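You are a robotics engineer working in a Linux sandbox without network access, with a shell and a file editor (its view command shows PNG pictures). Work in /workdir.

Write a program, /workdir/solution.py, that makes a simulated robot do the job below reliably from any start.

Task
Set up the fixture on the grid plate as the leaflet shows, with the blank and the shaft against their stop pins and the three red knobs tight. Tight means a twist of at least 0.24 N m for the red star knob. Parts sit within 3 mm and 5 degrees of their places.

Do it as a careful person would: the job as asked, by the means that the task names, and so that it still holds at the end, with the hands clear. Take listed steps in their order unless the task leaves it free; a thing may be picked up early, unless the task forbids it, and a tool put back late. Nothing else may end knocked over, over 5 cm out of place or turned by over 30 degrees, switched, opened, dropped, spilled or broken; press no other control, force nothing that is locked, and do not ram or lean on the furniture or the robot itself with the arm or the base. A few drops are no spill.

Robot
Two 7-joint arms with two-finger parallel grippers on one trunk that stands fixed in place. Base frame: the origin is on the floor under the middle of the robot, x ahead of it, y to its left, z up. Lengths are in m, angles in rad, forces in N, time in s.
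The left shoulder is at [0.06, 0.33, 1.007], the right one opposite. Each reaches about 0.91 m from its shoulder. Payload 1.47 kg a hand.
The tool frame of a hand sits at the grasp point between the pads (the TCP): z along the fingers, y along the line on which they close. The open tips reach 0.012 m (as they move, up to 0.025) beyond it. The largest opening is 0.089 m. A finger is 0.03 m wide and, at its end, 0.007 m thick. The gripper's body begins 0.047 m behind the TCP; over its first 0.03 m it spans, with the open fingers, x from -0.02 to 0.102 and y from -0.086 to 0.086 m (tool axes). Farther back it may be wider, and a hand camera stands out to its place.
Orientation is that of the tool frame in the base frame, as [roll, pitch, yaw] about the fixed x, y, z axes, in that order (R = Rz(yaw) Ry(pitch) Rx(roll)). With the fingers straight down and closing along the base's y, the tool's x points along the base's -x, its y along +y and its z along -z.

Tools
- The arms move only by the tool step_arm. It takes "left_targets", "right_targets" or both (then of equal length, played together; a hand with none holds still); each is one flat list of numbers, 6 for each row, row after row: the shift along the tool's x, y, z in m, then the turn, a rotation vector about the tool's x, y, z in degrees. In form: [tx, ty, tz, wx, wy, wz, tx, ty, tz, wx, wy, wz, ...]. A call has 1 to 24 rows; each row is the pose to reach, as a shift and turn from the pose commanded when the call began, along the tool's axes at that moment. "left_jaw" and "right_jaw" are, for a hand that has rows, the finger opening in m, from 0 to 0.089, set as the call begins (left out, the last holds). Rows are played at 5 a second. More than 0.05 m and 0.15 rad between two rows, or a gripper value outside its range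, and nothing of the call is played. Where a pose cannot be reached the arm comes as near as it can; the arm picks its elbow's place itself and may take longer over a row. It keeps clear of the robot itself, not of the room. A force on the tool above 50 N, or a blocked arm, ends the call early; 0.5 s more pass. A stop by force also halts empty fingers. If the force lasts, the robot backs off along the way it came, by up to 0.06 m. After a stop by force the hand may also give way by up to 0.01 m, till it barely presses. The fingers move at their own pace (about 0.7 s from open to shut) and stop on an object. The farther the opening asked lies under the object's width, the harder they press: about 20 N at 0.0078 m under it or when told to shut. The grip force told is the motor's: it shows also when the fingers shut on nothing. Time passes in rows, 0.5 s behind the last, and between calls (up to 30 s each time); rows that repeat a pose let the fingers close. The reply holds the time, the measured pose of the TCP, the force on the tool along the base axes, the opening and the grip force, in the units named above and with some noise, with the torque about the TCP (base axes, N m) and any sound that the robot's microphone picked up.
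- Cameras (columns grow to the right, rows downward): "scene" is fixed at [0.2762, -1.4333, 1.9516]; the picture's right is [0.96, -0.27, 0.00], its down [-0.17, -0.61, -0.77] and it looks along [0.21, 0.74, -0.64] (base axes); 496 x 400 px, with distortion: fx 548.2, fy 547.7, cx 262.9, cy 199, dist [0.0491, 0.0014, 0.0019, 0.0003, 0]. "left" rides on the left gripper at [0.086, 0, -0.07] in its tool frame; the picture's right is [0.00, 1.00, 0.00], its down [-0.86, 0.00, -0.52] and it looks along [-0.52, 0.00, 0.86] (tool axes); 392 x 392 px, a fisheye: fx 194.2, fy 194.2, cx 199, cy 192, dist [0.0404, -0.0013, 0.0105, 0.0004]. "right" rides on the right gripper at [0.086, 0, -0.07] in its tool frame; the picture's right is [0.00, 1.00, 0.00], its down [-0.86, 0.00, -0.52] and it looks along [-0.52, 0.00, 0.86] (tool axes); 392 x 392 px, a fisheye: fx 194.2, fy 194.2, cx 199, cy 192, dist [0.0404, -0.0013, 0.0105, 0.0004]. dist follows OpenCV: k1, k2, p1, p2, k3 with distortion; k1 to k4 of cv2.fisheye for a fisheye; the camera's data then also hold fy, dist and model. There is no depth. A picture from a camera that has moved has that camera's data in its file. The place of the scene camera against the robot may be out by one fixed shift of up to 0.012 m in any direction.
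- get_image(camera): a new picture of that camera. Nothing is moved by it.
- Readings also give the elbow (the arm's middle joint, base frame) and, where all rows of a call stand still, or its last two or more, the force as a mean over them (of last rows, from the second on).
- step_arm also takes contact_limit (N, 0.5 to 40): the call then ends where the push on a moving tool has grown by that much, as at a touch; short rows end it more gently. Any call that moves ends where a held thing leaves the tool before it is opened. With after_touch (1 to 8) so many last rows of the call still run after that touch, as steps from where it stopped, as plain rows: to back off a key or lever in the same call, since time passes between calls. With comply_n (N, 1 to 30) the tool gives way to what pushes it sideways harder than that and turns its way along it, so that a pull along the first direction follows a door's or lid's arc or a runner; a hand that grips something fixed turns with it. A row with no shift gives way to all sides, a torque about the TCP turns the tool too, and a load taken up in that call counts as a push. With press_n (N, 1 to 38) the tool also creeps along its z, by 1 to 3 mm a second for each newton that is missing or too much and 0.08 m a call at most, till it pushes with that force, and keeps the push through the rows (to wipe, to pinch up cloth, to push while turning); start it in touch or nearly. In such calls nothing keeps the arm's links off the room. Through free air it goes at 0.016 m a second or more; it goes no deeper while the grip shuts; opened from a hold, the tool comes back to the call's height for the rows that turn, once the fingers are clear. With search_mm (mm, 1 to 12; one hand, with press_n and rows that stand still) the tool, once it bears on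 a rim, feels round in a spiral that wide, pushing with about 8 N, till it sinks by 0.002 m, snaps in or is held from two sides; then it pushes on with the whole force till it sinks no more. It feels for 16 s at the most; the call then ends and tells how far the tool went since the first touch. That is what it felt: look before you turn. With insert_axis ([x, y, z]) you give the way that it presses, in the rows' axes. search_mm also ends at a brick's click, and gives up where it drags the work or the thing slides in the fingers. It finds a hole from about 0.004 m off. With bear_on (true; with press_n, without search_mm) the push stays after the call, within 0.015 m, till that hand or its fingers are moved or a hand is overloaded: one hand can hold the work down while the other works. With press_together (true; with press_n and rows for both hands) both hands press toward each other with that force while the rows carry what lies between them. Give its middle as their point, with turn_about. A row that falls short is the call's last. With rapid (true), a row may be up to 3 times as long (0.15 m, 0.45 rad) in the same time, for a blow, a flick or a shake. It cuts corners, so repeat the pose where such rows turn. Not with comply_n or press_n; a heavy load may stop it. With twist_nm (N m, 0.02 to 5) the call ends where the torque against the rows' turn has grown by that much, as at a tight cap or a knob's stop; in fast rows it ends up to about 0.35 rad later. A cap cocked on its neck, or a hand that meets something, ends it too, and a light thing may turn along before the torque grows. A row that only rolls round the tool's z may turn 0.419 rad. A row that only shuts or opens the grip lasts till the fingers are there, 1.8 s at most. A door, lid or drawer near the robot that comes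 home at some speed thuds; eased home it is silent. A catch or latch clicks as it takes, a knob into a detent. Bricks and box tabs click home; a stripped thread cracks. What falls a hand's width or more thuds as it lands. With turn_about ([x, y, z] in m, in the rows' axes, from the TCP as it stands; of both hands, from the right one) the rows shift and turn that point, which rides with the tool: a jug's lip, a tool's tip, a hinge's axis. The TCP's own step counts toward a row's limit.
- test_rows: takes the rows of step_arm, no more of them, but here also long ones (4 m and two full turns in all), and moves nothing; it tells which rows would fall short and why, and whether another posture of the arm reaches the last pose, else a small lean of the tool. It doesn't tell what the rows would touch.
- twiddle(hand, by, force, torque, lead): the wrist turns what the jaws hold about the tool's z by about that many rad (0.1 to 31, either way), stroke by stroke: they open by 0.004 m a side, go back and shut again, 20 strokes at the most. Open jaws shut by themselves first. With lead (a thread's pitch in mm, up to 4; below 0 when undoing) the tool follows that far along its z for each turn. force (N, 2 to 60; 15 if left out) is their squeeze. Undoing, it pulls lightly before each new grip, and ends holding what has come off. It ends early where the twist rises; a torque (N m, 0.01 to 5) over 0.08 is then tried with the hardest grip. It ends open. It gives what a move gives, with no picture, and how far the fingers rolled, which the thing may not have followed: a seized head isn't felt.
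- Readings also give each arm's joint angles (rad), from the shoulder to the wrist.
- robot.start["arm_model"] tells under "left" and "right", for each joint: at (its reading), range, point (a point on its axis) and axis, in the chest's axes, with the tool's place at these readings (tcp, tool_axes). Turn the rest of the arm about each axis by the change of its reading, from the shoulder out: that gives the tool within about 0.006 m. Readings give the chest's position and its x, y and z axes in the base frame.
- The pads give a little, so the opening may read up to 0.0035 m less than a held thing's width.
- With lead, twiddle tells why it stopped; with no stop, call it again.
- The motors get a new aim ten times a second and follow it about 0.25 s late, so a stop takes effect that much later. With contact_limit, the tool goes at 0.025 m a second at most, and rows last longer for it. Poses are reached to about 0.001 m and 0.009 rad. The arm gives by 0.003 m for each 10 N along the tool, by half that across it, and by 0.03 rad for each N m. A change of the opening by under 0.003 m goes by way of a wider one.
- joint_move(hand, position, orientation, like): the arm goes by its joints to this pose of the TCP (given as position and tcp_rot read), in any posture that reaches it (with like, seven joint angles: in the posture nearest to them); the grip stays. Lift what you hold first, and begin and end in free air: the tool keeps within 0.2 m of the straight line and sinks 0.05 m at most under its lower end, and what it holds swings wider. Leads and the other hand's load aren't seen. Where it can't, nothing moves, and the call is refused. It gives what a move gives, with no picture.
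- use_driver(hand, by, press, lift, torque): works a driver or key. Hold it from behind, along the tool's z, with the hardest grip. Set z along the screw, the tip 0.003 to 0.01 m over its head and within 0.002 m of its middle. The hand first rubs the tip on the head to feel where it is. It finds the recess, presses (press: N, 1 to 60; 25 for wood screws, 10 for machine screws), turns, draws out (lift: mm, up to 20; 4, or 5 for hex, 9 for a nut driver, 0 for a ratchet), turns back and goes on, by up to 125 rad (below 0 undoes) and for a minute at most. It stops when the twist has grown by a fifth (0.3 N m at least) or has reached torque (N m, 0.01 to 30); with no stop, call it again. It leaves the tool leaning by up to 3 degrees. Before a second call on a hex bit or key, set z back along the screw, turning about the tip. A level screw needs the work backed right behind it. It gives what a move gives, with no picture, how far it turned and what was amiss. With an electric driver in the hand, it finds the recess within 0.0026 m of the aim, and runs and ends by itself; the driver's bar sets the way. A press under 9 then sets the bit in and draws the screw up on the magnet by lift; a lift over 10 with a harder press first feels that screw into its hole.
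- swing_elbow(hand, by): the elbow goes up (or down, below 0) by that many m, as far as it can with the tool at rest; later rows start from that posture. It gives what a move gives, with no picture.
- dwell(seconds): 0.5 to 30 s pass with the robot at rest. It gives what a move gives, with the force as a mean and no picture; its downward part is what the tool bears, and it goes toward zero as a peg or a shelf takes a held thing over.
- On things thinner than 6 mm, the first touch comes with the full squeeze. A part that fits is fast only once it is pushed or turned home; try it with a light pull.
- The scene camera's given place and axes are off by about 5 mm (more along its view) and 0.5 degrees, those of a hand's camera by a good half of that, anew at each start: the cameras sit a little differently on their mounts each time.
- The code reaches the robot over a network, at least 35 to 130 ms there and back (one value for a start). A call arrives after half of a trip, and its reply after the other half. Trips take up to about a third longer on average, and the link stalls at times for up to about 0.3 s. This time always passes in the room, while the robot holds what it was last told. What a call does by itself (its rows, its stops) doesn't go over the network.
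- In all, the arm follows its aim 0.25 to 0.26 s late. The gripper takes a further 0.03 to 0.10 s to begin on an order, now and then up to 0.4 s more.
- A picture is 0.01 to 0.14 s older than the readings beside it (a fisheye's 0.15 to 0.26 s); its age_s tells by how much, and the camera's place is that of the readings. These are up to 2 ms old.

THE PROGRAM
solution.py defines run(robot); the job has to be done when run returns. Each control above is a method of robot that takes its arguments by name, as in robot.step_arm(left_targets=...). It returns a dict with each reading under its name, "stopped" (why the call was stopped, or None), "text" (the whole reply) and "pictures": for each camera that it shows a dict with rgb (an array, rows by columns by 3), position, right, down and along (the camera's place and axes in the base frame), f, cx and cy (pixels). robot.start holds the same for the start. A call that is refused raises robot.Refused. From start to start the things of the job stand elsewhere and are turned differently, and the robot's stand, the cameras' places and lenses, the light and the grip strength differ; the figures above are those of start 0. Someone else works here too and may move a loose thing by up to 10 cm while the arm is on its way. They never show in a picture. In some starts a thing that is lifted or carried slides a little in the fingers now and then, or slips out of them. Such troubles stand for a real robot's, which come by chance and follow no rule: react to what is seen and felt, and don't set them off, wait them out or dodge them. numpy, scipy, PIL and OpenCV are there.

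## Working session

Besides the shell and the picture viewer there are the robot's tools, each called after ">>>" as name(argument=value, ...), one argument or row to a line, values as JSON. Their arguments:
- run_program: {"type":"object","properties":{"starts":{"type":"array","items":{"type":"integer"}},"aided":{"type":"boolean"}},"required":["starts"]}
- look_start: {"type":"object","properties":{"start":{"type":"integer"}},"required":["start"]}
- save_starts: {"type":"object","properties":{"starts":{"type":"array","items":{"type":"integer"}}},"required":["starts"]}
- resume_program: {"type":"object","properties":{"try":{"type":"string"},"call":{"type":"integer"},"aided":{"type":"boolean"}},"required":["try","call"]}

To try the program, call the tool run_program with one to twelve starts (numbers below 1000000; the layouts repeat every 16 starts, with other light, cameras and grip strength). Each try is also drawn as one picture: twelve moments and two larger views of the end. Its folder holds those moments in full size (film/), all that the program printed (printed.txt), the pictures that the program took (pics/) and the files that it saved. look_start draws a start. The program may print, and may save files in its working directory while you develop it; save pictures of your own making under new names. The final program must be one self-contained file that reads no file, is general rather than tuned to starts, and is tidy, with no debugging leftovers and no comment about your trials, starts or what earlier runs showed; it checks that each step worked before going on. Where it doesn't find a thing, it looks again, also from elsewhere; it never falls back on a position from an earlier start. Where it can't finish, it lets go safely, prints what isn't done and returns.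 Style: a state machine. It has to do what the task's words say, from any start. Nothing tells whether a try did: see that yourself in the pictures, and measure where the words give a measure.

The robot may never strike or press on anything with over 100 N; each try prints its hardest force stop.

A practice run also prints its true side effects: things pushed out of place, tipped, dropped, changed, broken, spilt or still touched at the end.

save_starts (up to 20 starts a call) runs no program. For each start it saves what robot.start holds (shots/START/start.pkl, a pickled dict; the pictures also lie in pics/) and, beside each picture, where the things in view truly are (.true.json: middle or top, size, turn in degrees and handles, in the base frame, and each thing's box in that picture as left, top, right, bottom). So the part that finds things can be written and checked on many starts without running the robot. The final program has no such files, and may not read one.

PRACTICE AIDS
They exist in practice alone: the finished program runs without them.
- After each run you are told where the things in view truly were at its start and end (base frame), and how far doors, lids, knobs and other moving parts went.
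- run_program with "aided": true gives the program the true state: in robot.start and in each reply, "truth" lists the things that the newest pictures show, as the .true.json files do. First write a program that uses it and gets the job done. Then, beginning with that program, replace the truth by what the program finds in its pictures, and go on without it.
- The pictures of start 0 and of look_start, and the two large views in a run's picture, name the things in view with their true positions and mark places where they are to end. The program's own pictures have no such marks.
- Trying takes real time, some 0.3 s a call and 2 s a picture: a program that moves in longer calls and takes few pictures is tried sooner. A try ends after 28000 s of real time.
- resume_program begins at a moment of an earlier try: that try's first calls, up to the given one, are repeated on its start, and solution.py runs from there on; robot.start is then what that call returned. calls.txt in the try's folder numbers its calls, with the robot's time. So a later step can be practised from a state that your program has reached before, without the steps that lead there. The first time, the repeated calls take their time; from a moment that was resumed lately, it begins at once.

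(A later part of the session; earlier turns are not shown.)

```bash
cd /workdir; cat src/e_arm.py src/f_plan.py
```

```text
# ---------------------------------------------------------------- the arms

class Trouble(Exception):
    """A step did not go as meant."""


def lean(yaw, tilt, roll=0.0):
    """Tool axes with the fingers tilted from straight down toward the heading yaw (degrees).

    The hand camera is then on the far, raised side.
    """
    return Rotation.from_euler('ZYX', [yaw, -tilt, roll], degrees=True).as_matrix() @ FLIP


def lean_of(R):
    yaw, pitch, roll = Rotation.from_matrix(R @ FLIP).as_euler('ZYX', degrees=True)
    return np.array([yaw, -pitch, roll])


def angle_between(a, b):
    return np.degrees(Rotation.from_matrix(a.R @ b.R.T).magnitude())


def floats(values):
    return [float(v) for v in values]


class Arm:
    """One arm with its gripper and camera."""

    def __init__(self, robot, name):
        self.robot, self.name = robot, name
        self.side = 1 if name == 'left' else -1
        self.reading = robot.start
        self.shoulder = np.array(robot.start['chest position']) + robot.start['arm_model'][name]['point'][0]
        self.home = Pose(self.shoulder + [0.55, 0.20 * self.side, -0.02], lean(10 * self.side, 12))
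        self.given_mount = self.mount = None
        self.snags = []

    def read(self, what):
        return self.reading[f'{self.name}_{what}']

    @property
    def pose(self):
        return Pose(self.read('position'), Rotation.from_euler('xyz', self.read('tcp_rot')).as_matrix())

    @property
    def opening(self):
        return self.read('opening')

    @property
    def force(self):
        return np.array(self.read('wrist_force'))

    @property
    def torque(self):
        return np.array(self.read('ft_torque'))

    def play(self, poses, jaw=None, origin=None, **options):
        """One step_arm call through the poses. Returns why it was stopped, or None.

        A hand that holds something fast is not quite where it was told to be; origin is that told pose.
        """
        rows = [(origin or self.pose).inv() * pose for pose in poses]
        options[f'{self.name}_targets'] = floats(np.concatenate(
            [np.r_[row.p, Rotation.from_matrix(row.R).as_rotvec(degrees=True)] for row in rows]))
        if jaw is not None:
            options[f'{self.name}_jaw'] = float(np.clip(jaw, 0, 0.089))
        self.reading = self.robot.step_arm(**options)
        if 'left the tool' in (self.reading['stopped'] or ''):
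            raise Trouble('it slipped out of the fingers')
        return self.reading['stopped']

    def path(self, goals, step):
        """Rows along straight lines through the goals, easing in and out of each."""
        poses, start = [], self.pose
        for goal in goals:
            a, b = lean_of(start.R), lean_of(goal.R)
            size = max(np.linalg.norm(goal.p - start.p) / step, np.abs(b - a).sum() / 8, 1e-6)
            shares = np.ones(int(np.ceil(size)) + (size > 1.5))
            if size > 1.5:
                shares[[0, -1]] = 0.5
            poses += [Pose(start.p + t * (goal.p - start.p), lean(*(a + t * (b - a))))
                      for t in np.cumsum(shares) / shares.sum()]
            start = goal
        return poses

    def follow(self, goals, step=0.04, jaw=None, rest=2, **options):
        """Moves through the goals. Returns why it was stopped, or None."""
        poses = self.path(goals, step)
        poses += poses[-1:] * rest
        while len(poses) > 24:
            stopped = self.play(poses[:21] + poses[20:21], jaw, **options)
            if stopped or not self.is_at(poses[20], 0.008):
                return stopped or 'fell short'
            poses = poses[21:]
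        return self.play(poses, jaw, **options)

    def is_at(self, goal, tolerance):
        return np.linalg.norm(self.pose.p - goal.p) < tolerance and angle_between(self.pose, goal) < 3

    def go(self, *goals, tolerance=0.004, **options):
        """Moves through free air."""
        stopped = self.follow(goals, **options)
        if not stopped and not self.is_at(goals[-1], tolerance - 0.001):
            stopped = self.follow(goals[-1:], **options)
        if stopped or not self.is_at(goals[-1], tolerance):
            raise Trouble(f'the {self.name} arm did not get through: {stopped or "out of reach"}')

    def trim(self, goal):
        """Takes out the last fraction of a millimetre, by the tool's own readings."""
        for _ in range(3):
            error = np.linalg.norm(self.pose.p - goal.p)
            askew = angle_between(self.pose, goal) > 0.6
            if error < 0.0003 and not askew:
                break
            self.go(goal if askew else Pose(goal.p, self.pose.R))

    def feel(self, shift, limit, step=0.004):
        """Moves by the shift, or till the push has grown by the limit. True if it met something."""
        return bool(self.follow([self.pose.shifted(shift)], step, contact_limit=limit))

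    def creep(self, point, way):
        """Pushes gently along a way till the TCP is level with the point, or meets firm resistance."""
        for _ in range(4):
            rest = (point - self.pose.p) @ way
            if rest < 0.0002 or self.feel((rest - 0.0008 if rest > 0.0015 else rest) * way, 6, 0.001):
                break

    def search(self, force, width):
        """Presses straight down and feels round for a hole."""
        return self.play([self.pose] * 3, press_n=force, search_mm=width, insert_axis=floats(self.pose.R.T @ -UP))

    def nudge(self, degrees, axis):
        """Turns on by a little about an upright axis. Returns the twist about it that the hand then meets."""
        self.play([self.pose.turned(np.radians(degrees) * UP, axis)])
        return -np.sign(degrees) * (self.torque + np.cross(self.pose.p - axis, self.force))[2]

    def grip(self, opening):
        self.play([self.pose] * 2, jaw=opening)

    def is_wound(self):
        """True if the arm has drifted into a posture in which a rolling joint may soon meet its end."""
        return np.any(np.abs(self.read('joint angles'))[[0, 2, 4, 6]] > [1.6, 1.6, 2.2, 2.7])

    def unfold(self):
        """Goes home by the joints, into the elbow-up posture with the wrist in the middle of its range."""
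        self.reading = self.robot.joint_move(hand=self.name, position=floats(self.home.p),
                                             orientation=floats(Rotation.from_matrix(self.home.R).as_euler('xyz')),
                                             like=[-0.35 * self.side, 0.3, 0.0, 1.7, 0.0, 1.1, -0.15 * self.side])

    def wait(self, seconds=0.5):
        self.reading = self.robot.dwell(seconds=seconds)

    def look(self):
        """A picture from the hand's camera; the arm should have come to rest."""
        picture = self.robot.get_image(camera=self.name)['pictures'][self.name]
        if self.mount is None:
            self.given_mount = self.mount = self.pose.inv() * camera_pose(picture)
        return View(picture, camera_pose(picture) * self.given_mount.inv(), self.mount, self.opening)


# ---------------------------------------------------------------- choosing grasps

WRIST_BACK, WRIST_OFFSET = 0.247, 0.076
EASY_REACH, FULL_REACH = 0.604, 0.642
FINGER_HALF_WIDTH = 0.015
JAW_GAP = 0.005
HOVER = 0.050
AMPLE_ROOM = 0.008
SWEEP_STEP = 7.5
TILTS = (0, 8, 15, 20, 25, 30, 35, 40, 45)
STEEP_TILT = 66

# For each kind: the hand's headings on it, the width between the fingers, and the heights on
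# the part for the fingers' lowest corner, best first.
GRIPS = {PAD: ((0,), 0.024, (0.002,)),
         PIN: ((0,), 0.016, (0.006, 0.014)),
         POST: ((0,), 0.018, (0.018, 0.028)),
         VEE: ((0,), 0.076, (0.004, 0.010)),
         BLANK: ((0,), 0.056, (0.008, 0.014)),
         SHAFT: ((0,), 0.030, (0.006,)),
         STRAP: ((0, 180), 0.024, (0.002,)),
         KNOB: ((0,), 0.035, (0.005,))}


@functools.lru_cache(maxsize=None)
def hand_points(opening):
    """Points on the surface of the gripper and the wrist, in the tool frame."""
    half, tip, wide = opening / 2, tip_depth(opening), FINGER_HALF_WIDTH
    parts = []
    for back in (0.0, 0.004, *np.arange(0.007, tip + 0.047, 0.004)):
        outer = half + np.interp(back, [0.0069, 0.007, 0.041, 0.045, 0.057, 0.065],
                                 [0.007, 0.0125, 0.0125, 0.018, 0.032, 0.042])
        parts += [grid((-wide, wide), (y,), (tip - back,), 0.004) for y in (half, outer)]
        parts += [grid((x,), (half, outer), (tip - back,), 0.004) for x in (-wide, wide)]
    span = max(half + 0.042, 0.060)
    parts += [grid((-0.020, 0.020), (0, span), (-0.047,), 0.005), grid((0.020, 0.102), (0, 0.050), (-0.047,), 0.008),
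              grid((-0.020,), (0, span), (-0.077, -0.047), 0.006), grid((-0.042,), (0, 0.050), (-0.160, -0.077), 0.010),
              grid((-0.060,), (0, 0.110), (-0.300, -0.180), 0.015)]
    points = np.vstack(parts)
    return np.vstack([points, points * [1, -1, 1]])


def crowding(tool, opening, things):
    """0 where the gripper has ample room, rising to infinity where it would touch one of the things."""
    points = tool(hand_points(round(opening, 3)))
    room = AMPLE_ROOM
    for thing in things:
        near = points[points[:, 2] < thing.top + room]
        if len(near) and room >= 0.0005:
            gap = thing.gap(near).min()
            room = min(room, gap * 5 if thing.kind in FLOORS else gap)
    return np.inf if room < 0.0005 else 4 * (1 - room / AMPLE_ROOM) ** 2


def stretch(arm, tool):
    """The distance from shoulder to wrist that a pose of the tool needs."""
    flange = tool.inv()(arm.shoulder) + [0, 0, WRIST_BACK]
    return np.hypot(flange[2], np.hypot(*flange[:2]) - WRIST_OFFSET)


def bearing(arm, point):
    dx, dy, _ = point - arm.shoulder
    return np.degrees(np.arctan2(dy, dx))


def strain(arm, tool):
    """0 for a pose that the arm takes with ease, rising to infinity for one it cannot take.

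    A steep hand has to point well across the arm, or the wrist would pass its dead point.
    Poses near one where the fingers have met something before cost more.
    """
    heading, tilt, _ = lean_of(tool.R)
    length = max(stretch(arm, tool), stretch(arm, tool.shifted(0.08 * UP)))
    swing = abs(heading - bearing(arm, tool.p))
    if length > FULL_REACH or swing > 135 or tilt > STEEP_TILT - 8 and not 40 < swing < 100:
        return np.inf
    snags = sum(np.linalg.norm(tool.p - snag.p) < 0.015 and angle_between(tool, snag) < 25 for snag in arm.snags)
    return 3 * (max(length - EASY_REACH, 0) / (FULL_REACH - EASY_REACH)) ** 2 + (swing / 120) ** 2 + 2 * snags


def within_reach(arm, tool, reach=FULL_REACH):
    """The pose, drawn back toward the shoulder as far as the arm needs."""
    back = unit((arm.shoulder - tool.p) * [1, 1, 0])
    while stretch(arm, tool) > reach:
        tool = tool.shifted(0.002 * back)
    return tool


class Grasp:
    """A way to hold a kind: the tool's pose in the part's frame, set by the fingers' lowest corner."""

    def __init__(self, kind, heading, tilt, corner, width, gap=JAW_GAP):
        self.kind, self.tilt, self.width = kind, tilt, width
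        self.open, self.loose = min(width + 2 * gap, 0.089), width + JAW_GAP
        R = lean(heading, tilt)
        self.tool = Pose(yawed(heading) @ corner - R @ [-FINGER_HALF_WIDTH, 0, tip_depth(width)], R)

    def cost(self, arm, pose, opening, things, limit=np.inf):
        """How awkward it is to hold the part at a pose and to have the fingers open there."""
        tool = pose * self.tool
        cost = strain(arm, tool)
        if cost < limit:
            cost += max(crowding(tool, width, things) for width in (self.width, opening))
        return cost

    def best_stance(self, arm, pose, opening, things):
        """Of the poses that look the same as this one, the best for the hand: (cost, pose)."""
        best = (np.inf, pose)
        for yaw in np.arange(0, 360, self.kind.period or 10):
            stance = pose * flat(0, 0, 0, yaw)
            cost = self.cost(arm, stance, opening, things, best[0])
            if cost < best[0]:
                best = (cost, stance)
        return best

    def sweep(self, arm, seat, things):
        """The knob's poses, clockwise, through which the hand can turn it in one stroke."""
        middle = bearing(arm, seat.p)
        stances = [flat(*seat.p, middle + yaw) for yaw in SWEEP_STEP * np.arange(11, -12, -1)]
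        free = [strain(arm, s * self.tool) + crowding(s * self.tool, self.open, things) < np.inf for s in stances]
        runs = [[s for s, _ in run] for ok, run in itertools.groupby(zip(stances, free), lambda pair: pair[1]) if ok]
        return max(runs, key=len, default=[])


def setback(tilt):
    """How far behind a part's middle the fingers' lowest corner goes."""
    return max(FINGER_HALF_WIDTH * (1 - tilt / 45), 0.005)


def grasps(kind):
    """The ways to hold an upright part for fitting it, each with a cost for how good a hold it is."""
    headings, width, heights = GRIPS[kind]
    for heading, tilt, (rank, height) in itertools.product(headings, TILTS, enumerate(heights)):
        yield 0.4 * rank + 0.5 * (tilt / 45) ** 2, Grasp(kind, heading, tilt, [-setback(tilt), 0, height], width)


def closing_on(kind, heading, tilt, corner, gap):
    """The grasp of fingers that close on whatever of a part lies between them, or None if it is no sound hold."""
    x, y, z = (kind.points @ yawed(heading) - corner).T
    along, up = lean(0, tilt)[[0, 2], 0]
    across, back = x * along + z * up, z * along - x * up
    inside = np.min([across, 2 * FINGER_HALF_WIDTH - across, back], 0)
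    between, firm = y[inside > 0], y[inside > 0.002]
    if len(firm) and 0.010 < np.ptp(between) < min(np.ptp(firm) + 0.001, 0.080):
        middle = (between.min() + between.max()) / 2
        return Grasp(kind, heading, tilt, corner + middle * Y, np.ptp(between), gap)


@functools.lru_cache(maxsize=None)
def makeshift_grasps(kind):
    """The ways to take hold of a part wherever it has come to lie, cheapest first: (cost, Grasp)."""
    heights = np.maximum([kind.middle - 0.010, kind.middle - 0.005, kind.high[2] - 0.008], 0.0015)
    options = []
    for heading, tilt, (rank, height), shift, gap in itertools.product(
            np.arange(0, kind.period or 90, 90), (0, 15, 25, 35, 45, 55), enumerate(np.unique(heights.round(4))),
            (0, -0.008, 0.008, -0.018, 0.018), (JAW_GAP, 0.003)):
        grasp = closing_on(kind, heading, tilt, np.array([shift - setback(tilt), 0, height]), gap)
        if grasp and (kind.period or abs(shift) < 0.01):
            options.append((0.8 * rank + 0.5 * (tilt / 45) ** 2 + 100 * abs(shift) + 10 * grasp.width
                            + (gap < JAW_GAP), grasp))
    return sorted(options, key=lambda option: option[0])


@functools.lru_cache(maxsize=None)
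def rolling_grasp(kind):
    """The steep grasp with which the hand can roll a fallen part forward by a quarter turn."""
    R = lean(0, STEEP_TILT)
    x, _, z = kind.middle * UP + R @ [-FINGER_HALF_WIDTH, 0, 0.008]
    x = min(x, kind.high[0] - 0.0015 - 2 * FINGER_HALF_WIDTH * R[0, 0])
    return closing_on(kind, 0, STEEP_TILT, np.array([x, 0, max(z, 0.002)]), JAW_GAP)


class Move:
    """A plan to bring a thing somewhere: the arm, the grasp, and the part's pose at both ends."""

    def __init__(self, cost=np.inf, arm=None, grasp=None, thing=None, start=None, end=None):
        self.cost, self.arm, self.grasp, self.thing, self.start, self.end = cost, arm, grasp, thing, start, end


def plan_fitting(arms, sources, place, things):
    """The best Move that brings one of the upright things to the place."""
    best = Move()
    for arm, (cost, grasp) in itertools.product(arms, grasps(sources[0].kind)):
        if cost >= best.cost:
            continue
        if grasp.kind is KNOB:
            sweep = grasp.sweep(arm, place, things)
            place_cost, end = (20 / len(sweep), sweep[0]) if len(sweep) > 8 else (np.inf, None)
        else:
            place_cost, end = grasp.best_stance(arm, place, grasp.loose, [t for t in things if t not in sources])
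        for thing in sources:
            if cost + place_cost < best.cost:
                pick_cost, start = grasp.best_stance(arm, thing.pose, grasp.open, [t for t in things if t is not thing])
                if cost + place_cost + pick_cost < best.cost:
                    best = Move(cost + place_cost + pick_cost, arm, grasp, thing, start, end)
    return best


def plan_squaring(arms, place, things):
    """The best Move, without a lift, that closes the fingers on one end of a strap at its place."""
    best = Move()
    for arm, heading, tilt, corner in itertools.product(arms, (0, 180), (0, 8, 15), (-0.048, -0.045, 0.015, 0.018)):
        grasp = Grasp(STRAP, heading, tilt, [corner, 0, 0.002], GRIPS[STRAP][1], gap=0.011)
        cost = tilt / 15 + grasp.cost(arm, place, grasp.open, things)
        if cost < best.cost:
            best = Move(cost, arm, grasp)
    return best


def resting_places(kind, R, spots, things):
    """Poses in which a part, turned by R and then any way round, would rest on one of the spots: (cost, pose)."""
    points = kind.points @ R.T
    rest = Pose(-np.r_[(R @ (kind.middle * UP))[:2], points[:, 2].min()], R)
    places = []
    for (rank, spot), yaw in itertools.product(enumerate(spots), range(0, 360, 15)):
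        pose = flat(*spot, yaw) * rest
        room = min(thing.gap(pose(kind.points[::3])).min() for thing in things if thing.kind is not BENCH)
        if room > 0.008:
            places.append((0.2 * rank + max(1 - room / 0.025, 0), pose))
    return places


def best_place(arm, grasp, places, things):
    """Of places with a cost of their own, the best to set a held part down at: (cost, pose)."""
    best = (np.inf, None)
    for cost, pose in places:
        cost += grasp.cost(arm, pose, grasp.loose, things, best[0] - cost)
        if cost < best[0]:
            best = (cost, pose)
    return best


def plan_shift(arms, thing, options, places, things):
    """The best Move that takes a thing, by one of the grasps, to one of the places."""
    best, places = Move(), sorted(places, key=lambda place: place[0])
    for (cost, grasp), arm in itertools.product(options, arms):
        if not places or cost + places[0][0] >= best.cost:
            break
        pick_cost, start = grasp.best_stance(arm, thing.pose, grasp.open, things)
        if cost + pick_cost + places[0][0] < best.cost:
            place_cost, end = best_place(arm, grasp, places, things)
            if cost + pick_cost + place_cost < best.cost:
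                best = Move(cost + pick_cost + place_cost, arm, grasp, thing, start, end)
    return best


def plan_roll(arms, thing, spots, things):
    """The best Move that rolls a fallen thing a quarter turn nearer to upright."""
    places = resting_places(thing.kind, turn(np.pi / 2 * Y), spots, things)
    return plan_shift(arms, thing, [(0.0, rolling_grasp(thing.kind))], places, things)


def plan_fetch(arms, thing, places, things):
    """The best Move that takes a thing to where it can be dealt with: a fallen one to where it can be rolled."""
    if thing.kind is not thing.kind.upright:
        roll = rolling_grasp(thing.kind)
        places = [(cost + min(8, *(roll.cost(arm, pose, roll.open, things) for arm in arms)), pose)
                  for cost, pose in places]
    return plan_shift(arms, thing, makeshift_grasps(thing.kind), places, things)
```

```bash
cd /workdir; sed -n 1,380p src/g_job.py
```

```text
# ---------------------------------------------------------------- the job

class Step:
    """One line of the leaflet: a kind of part and its place in the plate's frame."""

    def __init__(self, kind, place):
        self.kind, self.place = kind, place
        self.thing, self.twist, self.tries = None, 0.0, 0
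        self.overtravel = SNUG

    def is_done(self):
        return self.thing is not None and (self.kind is not KNOB or self.twist >= TIGHT)

    def __str__(self):
        row, column = np.round(self.place.p[:2] / PITCH).astype(int)
        return f'the {self.kind.name} at row {row}, column {column}'


SHAFT_LEVEL = 0.0182
STEPS = ([(PAD, Pose(hole(ij))) for ij in PAD_HOLES] + [(PIN, Pose(hole(ij))) for ij in PIN_HOLES]
         + [(POST, Pose(hole(ij))) for ij in POST_HOLES] + [(VEE, Pose(hole((i, -1)))) for i in (1, -1)]
         + [(SHAFT, flat(0.012, -PITCH, SHAFT_LEVEL)), (BLANK, flat(0.002, 0.084, PAD.high[2]))]
         + [(STRAP, flat(*hole(ij, CLAMP_LEVEL), yaw)) for ij, yaw in zip(STUDS, (180, 90, 0))]
         + [(KNOB, Pose(hole(ij, CLAMP_LEVEL + STRAP.high[2]))) for ij in STUDS])
# No finger fits between the seated shaft and its stud, so the shaft is let go on the vees' far flank.
SHAFT_RELEASE = np.array([-0.005, 0.0055, 0.0055])
HEADROOM = 0.020
# The work is pushed this far past the place where it would just touch its pins, which have some play.
SNUG = np.array([0.0007, 0.0007, 0.0])
THREAD, LEAD = 0.009, 0.00125
TIGHT, FIRM = 0.26, 0.31
SURE, LIKELY = 0.78, 0.62
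TRIES_PER_STEP = 20

# How far a part may be off its place in the plate's frame, from and to, and turned by how many degrees.
TOLERANCES = {BLANK: ((-0.0005, -0.0005, -0.003), (0.0022, 0.0022, 0.002), 2.0),
              SHAFT: ((-0.0008, -0.002, -0.002), (0.0020, 0.002, 0.002), 2.0),
              STRAP: ((-0.0024, -0.0024, -0.004), (0.0024, 0.0024, 0.003), 3.0),
              KNOB: ((-0.003, -0.003, -0.003), (0.003, 0.003, THREAD + 0.003), 8.0)}
PEG_TOLERANCE = ((-0.003, -0.003, -0.004), (0.003, 0.003, 0.004), 8.0)

# Where the hands look from: offset from the plate's middle, heading and tilt.
PLATE_LOOKS = {'right': [((-0.04, -0.02, 0.16), 20, 30), ((-0.06, 0.0, 0.14), -40, 10),
                         ((-0.06, -0.02, 0.14), 80, 10), ((-0.02, -0.02, 0.14), 20, 45)],
               'left': [((-0.04, 0.05, 0.16), -25, 30), ((-0.07, 0.07, 0.14), 30, 15),
                        ((-0.07, 0.07, 0.14), -85, 15), ((-0.02, 0.05, 0.14), -25, 45)]}
RACK_LOOKS = [((-0.08, 0.34, 0.16), 0, 28), ((-0.16, 0.30, 0.13), 0, 30)]
BENCH_LOOKS = [((-0.20, -0.26, 0.15), 0, 28), ((-0.18, -0.40, 0.15), 0, 28),
               ((0.02, -0.36, 0.15), -10, 30), ((0.0, -0.24, 0.15), 10, 30)]
# From the plate's middle: where the bench is searched, and where a part may be set down for a new grip.
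SEARCH_AREAS = [(x, y, 0.0) for x in (-0.10, 0.10) for y in np.arange(-0.5, 0.55, 0.2)]
SPOTS = [(-0.160, y, -PLATE_THICKNESS) for y in (0.0, 0.06, -0.06, 0.12)] + [
    (x, y, -PLATE_THICKNESS) for x in (-0.11, -0.02) for y in (-0.26, -0.36)]


class Job:
    """The state machine. Each state is a method that returns the next one; any Trouble leads to `recover`."""

    def __init__(self, robot):
        self.robot = robot
        self.arms = {name: Arm(robot, name) for name in ('right', 'left')}
        self.steps = [Step(*step) for step in STEPS]
        self.step = self.steps[0]
        self.furniture, self.stock, self.trail, self.phantoms, self.doubts = [], [], [], [], []
        self.plate = self.cradle = self.busy = self.move = self.held = self.stray = self.arrival = None
        self.calibrated = self.straps_checked = False

    def run(self):
        state = self.unfold
        while state:
            print('==', state.__name__, self.step)  #D
            self.robot.tag = f'{state.__name__} {self.step.kind.name}'  #D
            try:
                state = state()
            except (Trouble, self.robot.Refused) as trouble:
                print(f'Trouble with {self.step}: {trouble}.')
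                str(trouble) == 'drop' or builtins.print(int(self.robot.last['t']), state.__name__, self.step.kind.name[-5:], str(trouble)[:40])  #D
                self.step.tries += 1
                state = self.recover if self.step.tries <= TRIES_PER_STEP else self.give_up

    # ---- what is where

    def things(self):
        return self.furniture + self.stock + [step.thing for step in self.steps if step.thing]

    def place(self, step):
        return self.plate * step.place

    def spots(self):
        return self.plate(SPOTS)

    def free_places(self, kind, things):
        """Where a part may be set down as it lies, with a cost for each."""
        if kind is SHAFT and self.cradle:
            return [(0.0, self.cradle * flat(0, 0, CRADLE_LEVEL, yaw)) for yaw in (0, 180)]
        return resting_places(kind, np.eye(3), self.spots(), things)

    def offset(self, step, thing):
        """How far a thing is from the step's place, along the plate's axes."""
        return (thing.pose.p - self.place(step).p) @ self.plate.R

    def is_in_place(self, step, thing):
        low, high, degrees = TOLERANCES.get(step.kind, PEG_TOLERANCE)
        offset, kind = self.offset(step, thing), thing.kind
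        turned = wrap(thing.pose.yaw - self.place(step).yaw, kind.period) if kind.period else 0.0
        tilt = abs(np.degrees(thing.pose.R[2, 0])) if kind is SHAFT else thing.pose.tilt
        print('offset', kind.name, offset * 1000, round(turned, 1), round(tilt, 1))  #D
        return (kind is step.kind and np.all((low <= offset) & (offset <= high))
                and abs(turned) <= degrees and tilt <= degrees + 2)

    def is_only_turned(self, step, thing):
        return self.is_in_place(step, Thing(step.kind, Pose(thing.pose.p, self.place(step).R)))

    def mate(self, step, kind):
        """The step that puts a kind of part on the same stud."""
        return next(other for other in self.steps
                    if other.kind is kind and np.allclose(other.place.p[:2], step.place.p[:2]))

    def holds(self):
        return self.held is not None and abs(self.move.arm.opening - self.move.grasp.width) < 0.004

    def expect_hold(self):
        if not self.holds():
            raise Trouble('the fingers do not hold it')

    # ---- getting about

    def clear_level(self, *poses):
        """The height of the tool at which hand and load, turned as in any of the poses, pass over everything."""
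        points = hand_points(0.03)
        if self.held:
            points = np.vstack([points, self.held(self.move.grasp.kind.points)])
        tallest = max([self.plate.p[2] + STUD_HEIGHT] + [thing.top for thing in self.things()])
        return tallest + HEADROOM + max(-(points @ pose.R.T)[:, 2].min() for pose in poses)

    def route(self, arm, goal):
        """The way to the goal, or to the clear level over it. A steep hand rights itself before it turns."""
        level = self.clear_level(arm.pose, goal)
        ends = []
        for pose in (arm.pose, goal):
            pose = within_reach(arm, pose.shifted(max(level - pose.p[2], 0) * UP))
            heading, tilt, _ = lean_of(pose.R)
            ends.append([pose, within_reach(arm, Pose(pose.p, lean(heading, 25)))] if tilt > STEEP_TILT - 8 else [pose])
        return ends[0][int(arm.pose.p[2] > level - 0.003):] + ends[1][::-1]

    def park(self, arm):
        arm.go(*self.route(arm, arm.home), rest=0, tolerance=0.05)
        arm.unfold()

    def travel(self, arm, goal, jaw=None):
        """Takes a hand to the goal, with the other hand parked."""
        if self.busy not in (None, arm):
            self.park(self.busy)
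        self.busy = arm
        route = self.route(arm, goal)
        stopped = arm.follow(route, jaw=jaw, rest=3)
        if arm.is_wound():
            print('WOUND', arm.read('joint angles'))  #D
            self.park(arm)
        if stopped or not arm.is_at(route[-1], 0.004):
            arm.go(*self.route(arm, goal), jaw=jaw, rest=3)
        if not arm.is_at(goal, 0.004):
            arm.go(goal, step=0.02, rest=3)

    def look_from(self, arm, offset, heading, tilt):
        self.travel(arm, Pose(self.plate.p + offset, lean(heading, tilt)), jaw=0.089)
        return arm.look()

    def look_round(self, point):
        """Pictures of a spot from four sides."""
        arm = min(self.arms.values(), key=lambda a: np.linalg.norm(point - a.shoulder) - 0.06 * (a is self.busy))
        heading = bearing(arm, point)
        R = lean(heading, 12 if np.linalg.norm((point - arm.shoulder)[:2]) < 0.70 else 30)
        views = []
        for ahead, aside in ((-0.05, -0.08), (-0.12, 0), (-0.05, 0.08), (0, 0)):
            x, y, _ = point + yawed(heading) @ [ahead, aside, 0]
            tool = Pose((min(x, self.plate.p[0] + PLATE_HALF[0]), y, self.clear_level(Pose(R=R))), R)
            self.travel(arm, within_reach(arm, tool, EASY_REACH), jaw=0.089)
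            views.append(arm.look())
        return views

    def glimpse_plate(self):
        """The plate's rough pose: from the scene camera, or else from a hand passing high over the bench."""
        plate = None if self.step.tries else spot_plate(View(self.robot.start['pictures']['scene']))
        arm = self.busy = self.arms['right']
        for y in (-0.30, -0.10, 0.10):
            if plate is None:
                arm.go(Pose((0.60, y, arm.home.p[2]), lean(0, 25)), rest=3)
                plate = spot_plate(arm.look())
        if plate is None:
            raise Trouble('the grid plate is not to be seen')
        return plate

    def observe(self, step):
        """The step's part as pictures from all round show it at its place, or None."""
        place = self.place(step)
        pose, support = fit(step.kind, place, self.look_round(place.p), ALL_BUT_ROLL, (5, 4, 2.5, 1.5, 1.5))
        print('sits', round(support, 2))  #D
        self.robot.compare(Thing(step.kind, pose))  #D
        return Thing(step.kind, pose) if support > 0.35 else None

    def descend(self, arm, tool):
        """Lowers the open fingers round a part and shuts them."""
        if arm.follow([tool], step=0.01, contact_limit=5):
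            arm.snags.append(tool)
            raise Trouble('the fingers met something on the way down')
        arm.trim(tool)
        arm.grip(0)

    def rise(self, arm):
        arm.go(arm.pose.shifted(HOVER * UP), step=0.02, rest=3)

    # ---- states: getting to know the bench

    def unfold(self):
        for arm in self.arms.values():
            arm.unfold()
        return self.find_plate

    def find_plate(self):
        """Finds the plate, and with its pattern of holes the true places of the hand cameras."""
        self.plate = self.glimpse_plate()
        views = {name: [self.look_from(arm, *look) for look in PLATE_LOOKS[name]] for name, arm in self.arms.items()}
        rough = spot_plate(views['right'][0]) or spot_plate(views['left'][0]) or self.plate
        self.plate, mounts, misfit = calibrate(views, rough, {name: arm.mount for name, arm in self.arms.items()})
        print('plate', self.plate.p, self.plate.yaw, misfit)  #D
        if misfit > 0.5:
            raise Trouble('the grid plate does not match its pictures')
        for name, mount in mounts.items():
            self.arms[name].mount = mount
        foot = self.plate.shifted(-PLATE_THICKNESS * UP)
        self.furniture = [Thing(BENCH, foot), Thing(PLATE, foot)]
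        self.furniture += [Thing(PLATE_CLAMP, foot * flat(0, side * 0.160, 0)) for side in (-1, 1)]
        self.furniture += [Thing(STUD, self.plate * Pose(hole(ij))) for ij in STUDS]
        self.calibrated = True
        return self.survey_bench

    def survey_bench(self):
        """Finds the loose parts beside the plate."""
        views = [self.look_from(self.arms['right'], *look) for look in BENCH_LOOKS]
        low, high = self.plate([(-0.24, -0.62, 0), (0.28, -0.07, 0)])
        self.stock = [thing for thing in self.stock if thing.kind.upright.pegs or thing is self.stray]
        for kind in (BLANK, SHAFT, KNOB, STRAP):
            wanted = (sum(step.kind is kind and not step.thing for step in self.steps)
                      - sum(thing.kind.upright is kind for thing in self.stock))
            for merit, thing in seek(kind, views, low, high, self.things(), fallen=False)[:wanted] if wanted else []:
                print('found', kind.name, thing.pose.p, thing.pose.yaw, merit)  #D
                if merit > LIKELY:
                    self.stock.append(thing)
                    if kind is SHAFT and self.cradle is None:
                        self.cradle = flat(*thing.pose.p[:2], self.furniture[0].top, thing.pose.yaw)
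                        self.furniture.append(Thing(CRADLE, self.cradle))
        return self.choose

    def survey_rack(self):
        """Finds the rack, and with it the parts in its slots."""
        views = [self.look_from(self.arms['left'], *look) for look in RACK_LOOKS]
        low, high = self.plate([(-0.27, 0.13, 0), (0.18, 0.63, 0)])
        rack, support = max((fit(RACK, pose, views) for _, pose in hunt(RACK, self.furniture[0].top, views, low, high, 3)),
                            key=lambda fitted: fitted[1], default=(None, 0.0))
        print('rack', rack and (rack.p, rack.yaw), support)  #D
        if support < 0.5:
            raise Trouble('the rack is not to be seen')
        rack = flat(*rack.p, wrap(rack.yaw, 180))
        self.furniture.append(Thing(RACK, rack))
        self.stock += [Thing(kind, rack * flat(*xy, RACK_THICKNESS)) for kind, xy in RACK_SLOTS]
        return self.choose

    def search(self):
        """Looks for the step's part: first where it was last, then ever farther over the bench."""
        step, place = self.step, self.place(self.step)
        near = self.trail[-1] if self.trail else place.p
        areas = sorted(self.plate(SEARCH_AREAS), key=lambda area: np.linalg.norm(area - near))
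        best, searched = (LIKELY, None), []
        for area in self.trail[::-1] + areas:
            if any(np.linalg.norm((area - other)[:2]) < 0.05 for other in searched):
                continue
            searched.append(area)
            views = self.look_round(area)
            likely = [Thing(step.kind, place)] if np.linalg.norm((area - place.p)[:2]) < 0.1 else []
            for merit, thing in seek(step.kind, views, area - 0.13, area + 0.13, self.things(), likely)[:2]:
                print('maybe', thing.centre, round(merit, 2), np.round(thing.note, 2))  #D
                if merit < LIKELY - 0.1 or best[0] > SURE:
                    break
                close = views if np.linalg.norm((thing.centre - area)[:2]) < 0.04 else self.look_round(thing.centre)
                for merit, thing in seek(step.kind, close, thing.centre - 0.02, thing.centre + 0.02, self.things(), [thing])[:1]:
                    print('close', [(round(m, 2), ([t.kind.upright] + t.kind.upright.fallen).index(t.kind), round(t.pose.tilt)) for m, t in seek.rated[:6]], np.round(thing.note, 2))  #D
                    merit -= 0.1 * sum(np.linalg.norm(thing.centre - phantom) < 0.01 for phantom in self.phantoms)
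                    best = max(best, (merit, thing), key=lambda rated: rated[0])
            if best[0] > SURE:
                break
        thing = best[1]
        if thing is None:
            raise Trouble('it is nowhere to be seen')
        print('FOUND', thing.kind.name, ([step.kind] + step.kind.fallen).index(thing.kind), thing.centre, round(thing.pose.yaw), round(thing.pose.tilt), round(best[0], 2))  #D
        self.robot.compare(thing)  #D
        self.trail = [thing.centre]
        if self.is_in_place(step, thing):
            return self.run_down if step.kind is KNOB else self.accept
        self.stray = thing
        self.stock.append(thing)
        return self.survey_bench if step.tries % 4 == 3 and not step.kind.pegs else self.choose

    # ---- states: moving a part

    def choose(self):
        self.move = None
        if not any(thing.kind is RACK for thing in self.furniture):
            return self.survey_rack
        step = next((step for step in self.steps if not step.thing), None)
        if step is None:
            return self.choose_knob
        if step.kind is KNOB and not self.straps_checked:
            return self.check_straps
        self.step = step
        return self.plan if any(thing.kind.upright is step.kind for thing in self.stock) else self.search

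    def plan(self):
        """Chooses the next move: to the part's place if that can be done, or else one that prepares it."""
        self.step.tries += 1
        if self.step.tries > TRIES_PER_STEP:
            return self.give_up
        kind, place, things, arms = self.step.kind, self.place(self.step), self.things(), self.arms.values()
        sources = [self.stray] if self.stray else [thing for thing in self.stock if thing.kind is kind]
        others = [thing for thing in things if thing is not sources[0]]
        upright, level = sources[0].kind is kind, sources[0].pose.tilt < 8
        move, self.arrival = Move(), {BLANK: self.lay_blank, SHAFT: self.lay_shaft, STRAP: self.slip_on,
                                      KNOB: self.screw_on}.get(kind, self.insert)
        if upright and level:
            move = plan_fitting(arms, sources, place.shifted(self.plate.R @ SHAFT_RELEASE) if kind is SHAFT else place, things)
            for other in self.steps:
                if move.cost > 4 and kind.pegs and other.kind is kind and other is not self.step and not other.thing:
                    first = plan_fitting(arms, sources, self.place(other), things)
                    first.cost += 1.5 + plan_fitting(arms, [Thing(kind, self.place(other))], place, things).cost
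                    move = min(move, first, key=lambda m: m.cost)
        elif level:
            move, self.arrival = plan_roll(arms, sources[0], self.spots(), others), self.set_down
        if move.grasp is None or move.cost == np.inf:
            move = plan_fetch(arms, sources[0], self.free_places(sources[0].kind, others), others)
            self.arrival = self.set_down
        if move.grasp is None:
            self.stock.remove(sources[0])
            self.stray, self.trail = None, [sources[0].centre]
            raise Trouble('there is no way to take hold of it')
        self.move = move
        print('plan', round(move.cost, 2), self.arrival.__name__, move.arm.name, np.round(lean_of((move.start * move.grasp.tool).R)), np.round(lean_of((move.end * move.grasp.tool).R)), round(move.grasp.width, 4), move.start.p, move.end.p)  #D
        return self.approach

    def approach(self):
        """Hovers over the part and makes sure that it is still there."""
        move, arm, kind = self.move, self.move.arm, self.move.thing.kind
        hover = (move.start * move.grasp.tool).shifted(HOVER * UP)
        wide = min(move.grasp.open + 0.02, 0.089)
        self.travel(arm, hover, wide if crowding(hover, wide, self.things()) < 1 else move.grasp.open)
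        view = arm.look()
        pose, support = fit(kind, move.start, [view], floor=move.start.p[2] if kind.pegs else -np.inf)
        merit, shift = 0.6 * support + 0.4 * likeness(kind, pose, [view]), np.linalg.norm(pose.p - move.start.p)
        print('refit', (pose.p - move.start.p) * 1000, round(pose.yaw - move.start.yaw, 1), round(support, 2), round(merit, 2))  #D
        is_stray, self.stray = move.thing is self.stray, None
        self.stock.remove(move.thing)
        self.trail = [move.thing.centre]
        if not is_stray and (support < 0.4 or merit < 0.55 or shift > 0.004):
            self.move = None
            return self.search
        if not is_stray and not kind.pegs:
            move.start = pose
        return self.pick

    def pick(self):
        move, arm = self.move, self.move.arm
        tool = move.start * move.grasp.tool
        arm.go(tool.shifted(0.035 * UP), jaw=move.grasp.open)
        self.descend(arm, tool)
        print('width', arm.opening, (arm.pose.p - tool.p) * 1000)  #D
        if abs(arm.opening - move.grasp.width) > 0.004:
            self.phantoms.append(move.thing.centre)
            raise Trouble('the fingers did not close on it')
        meant = move.grasp.tool.inv()
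```

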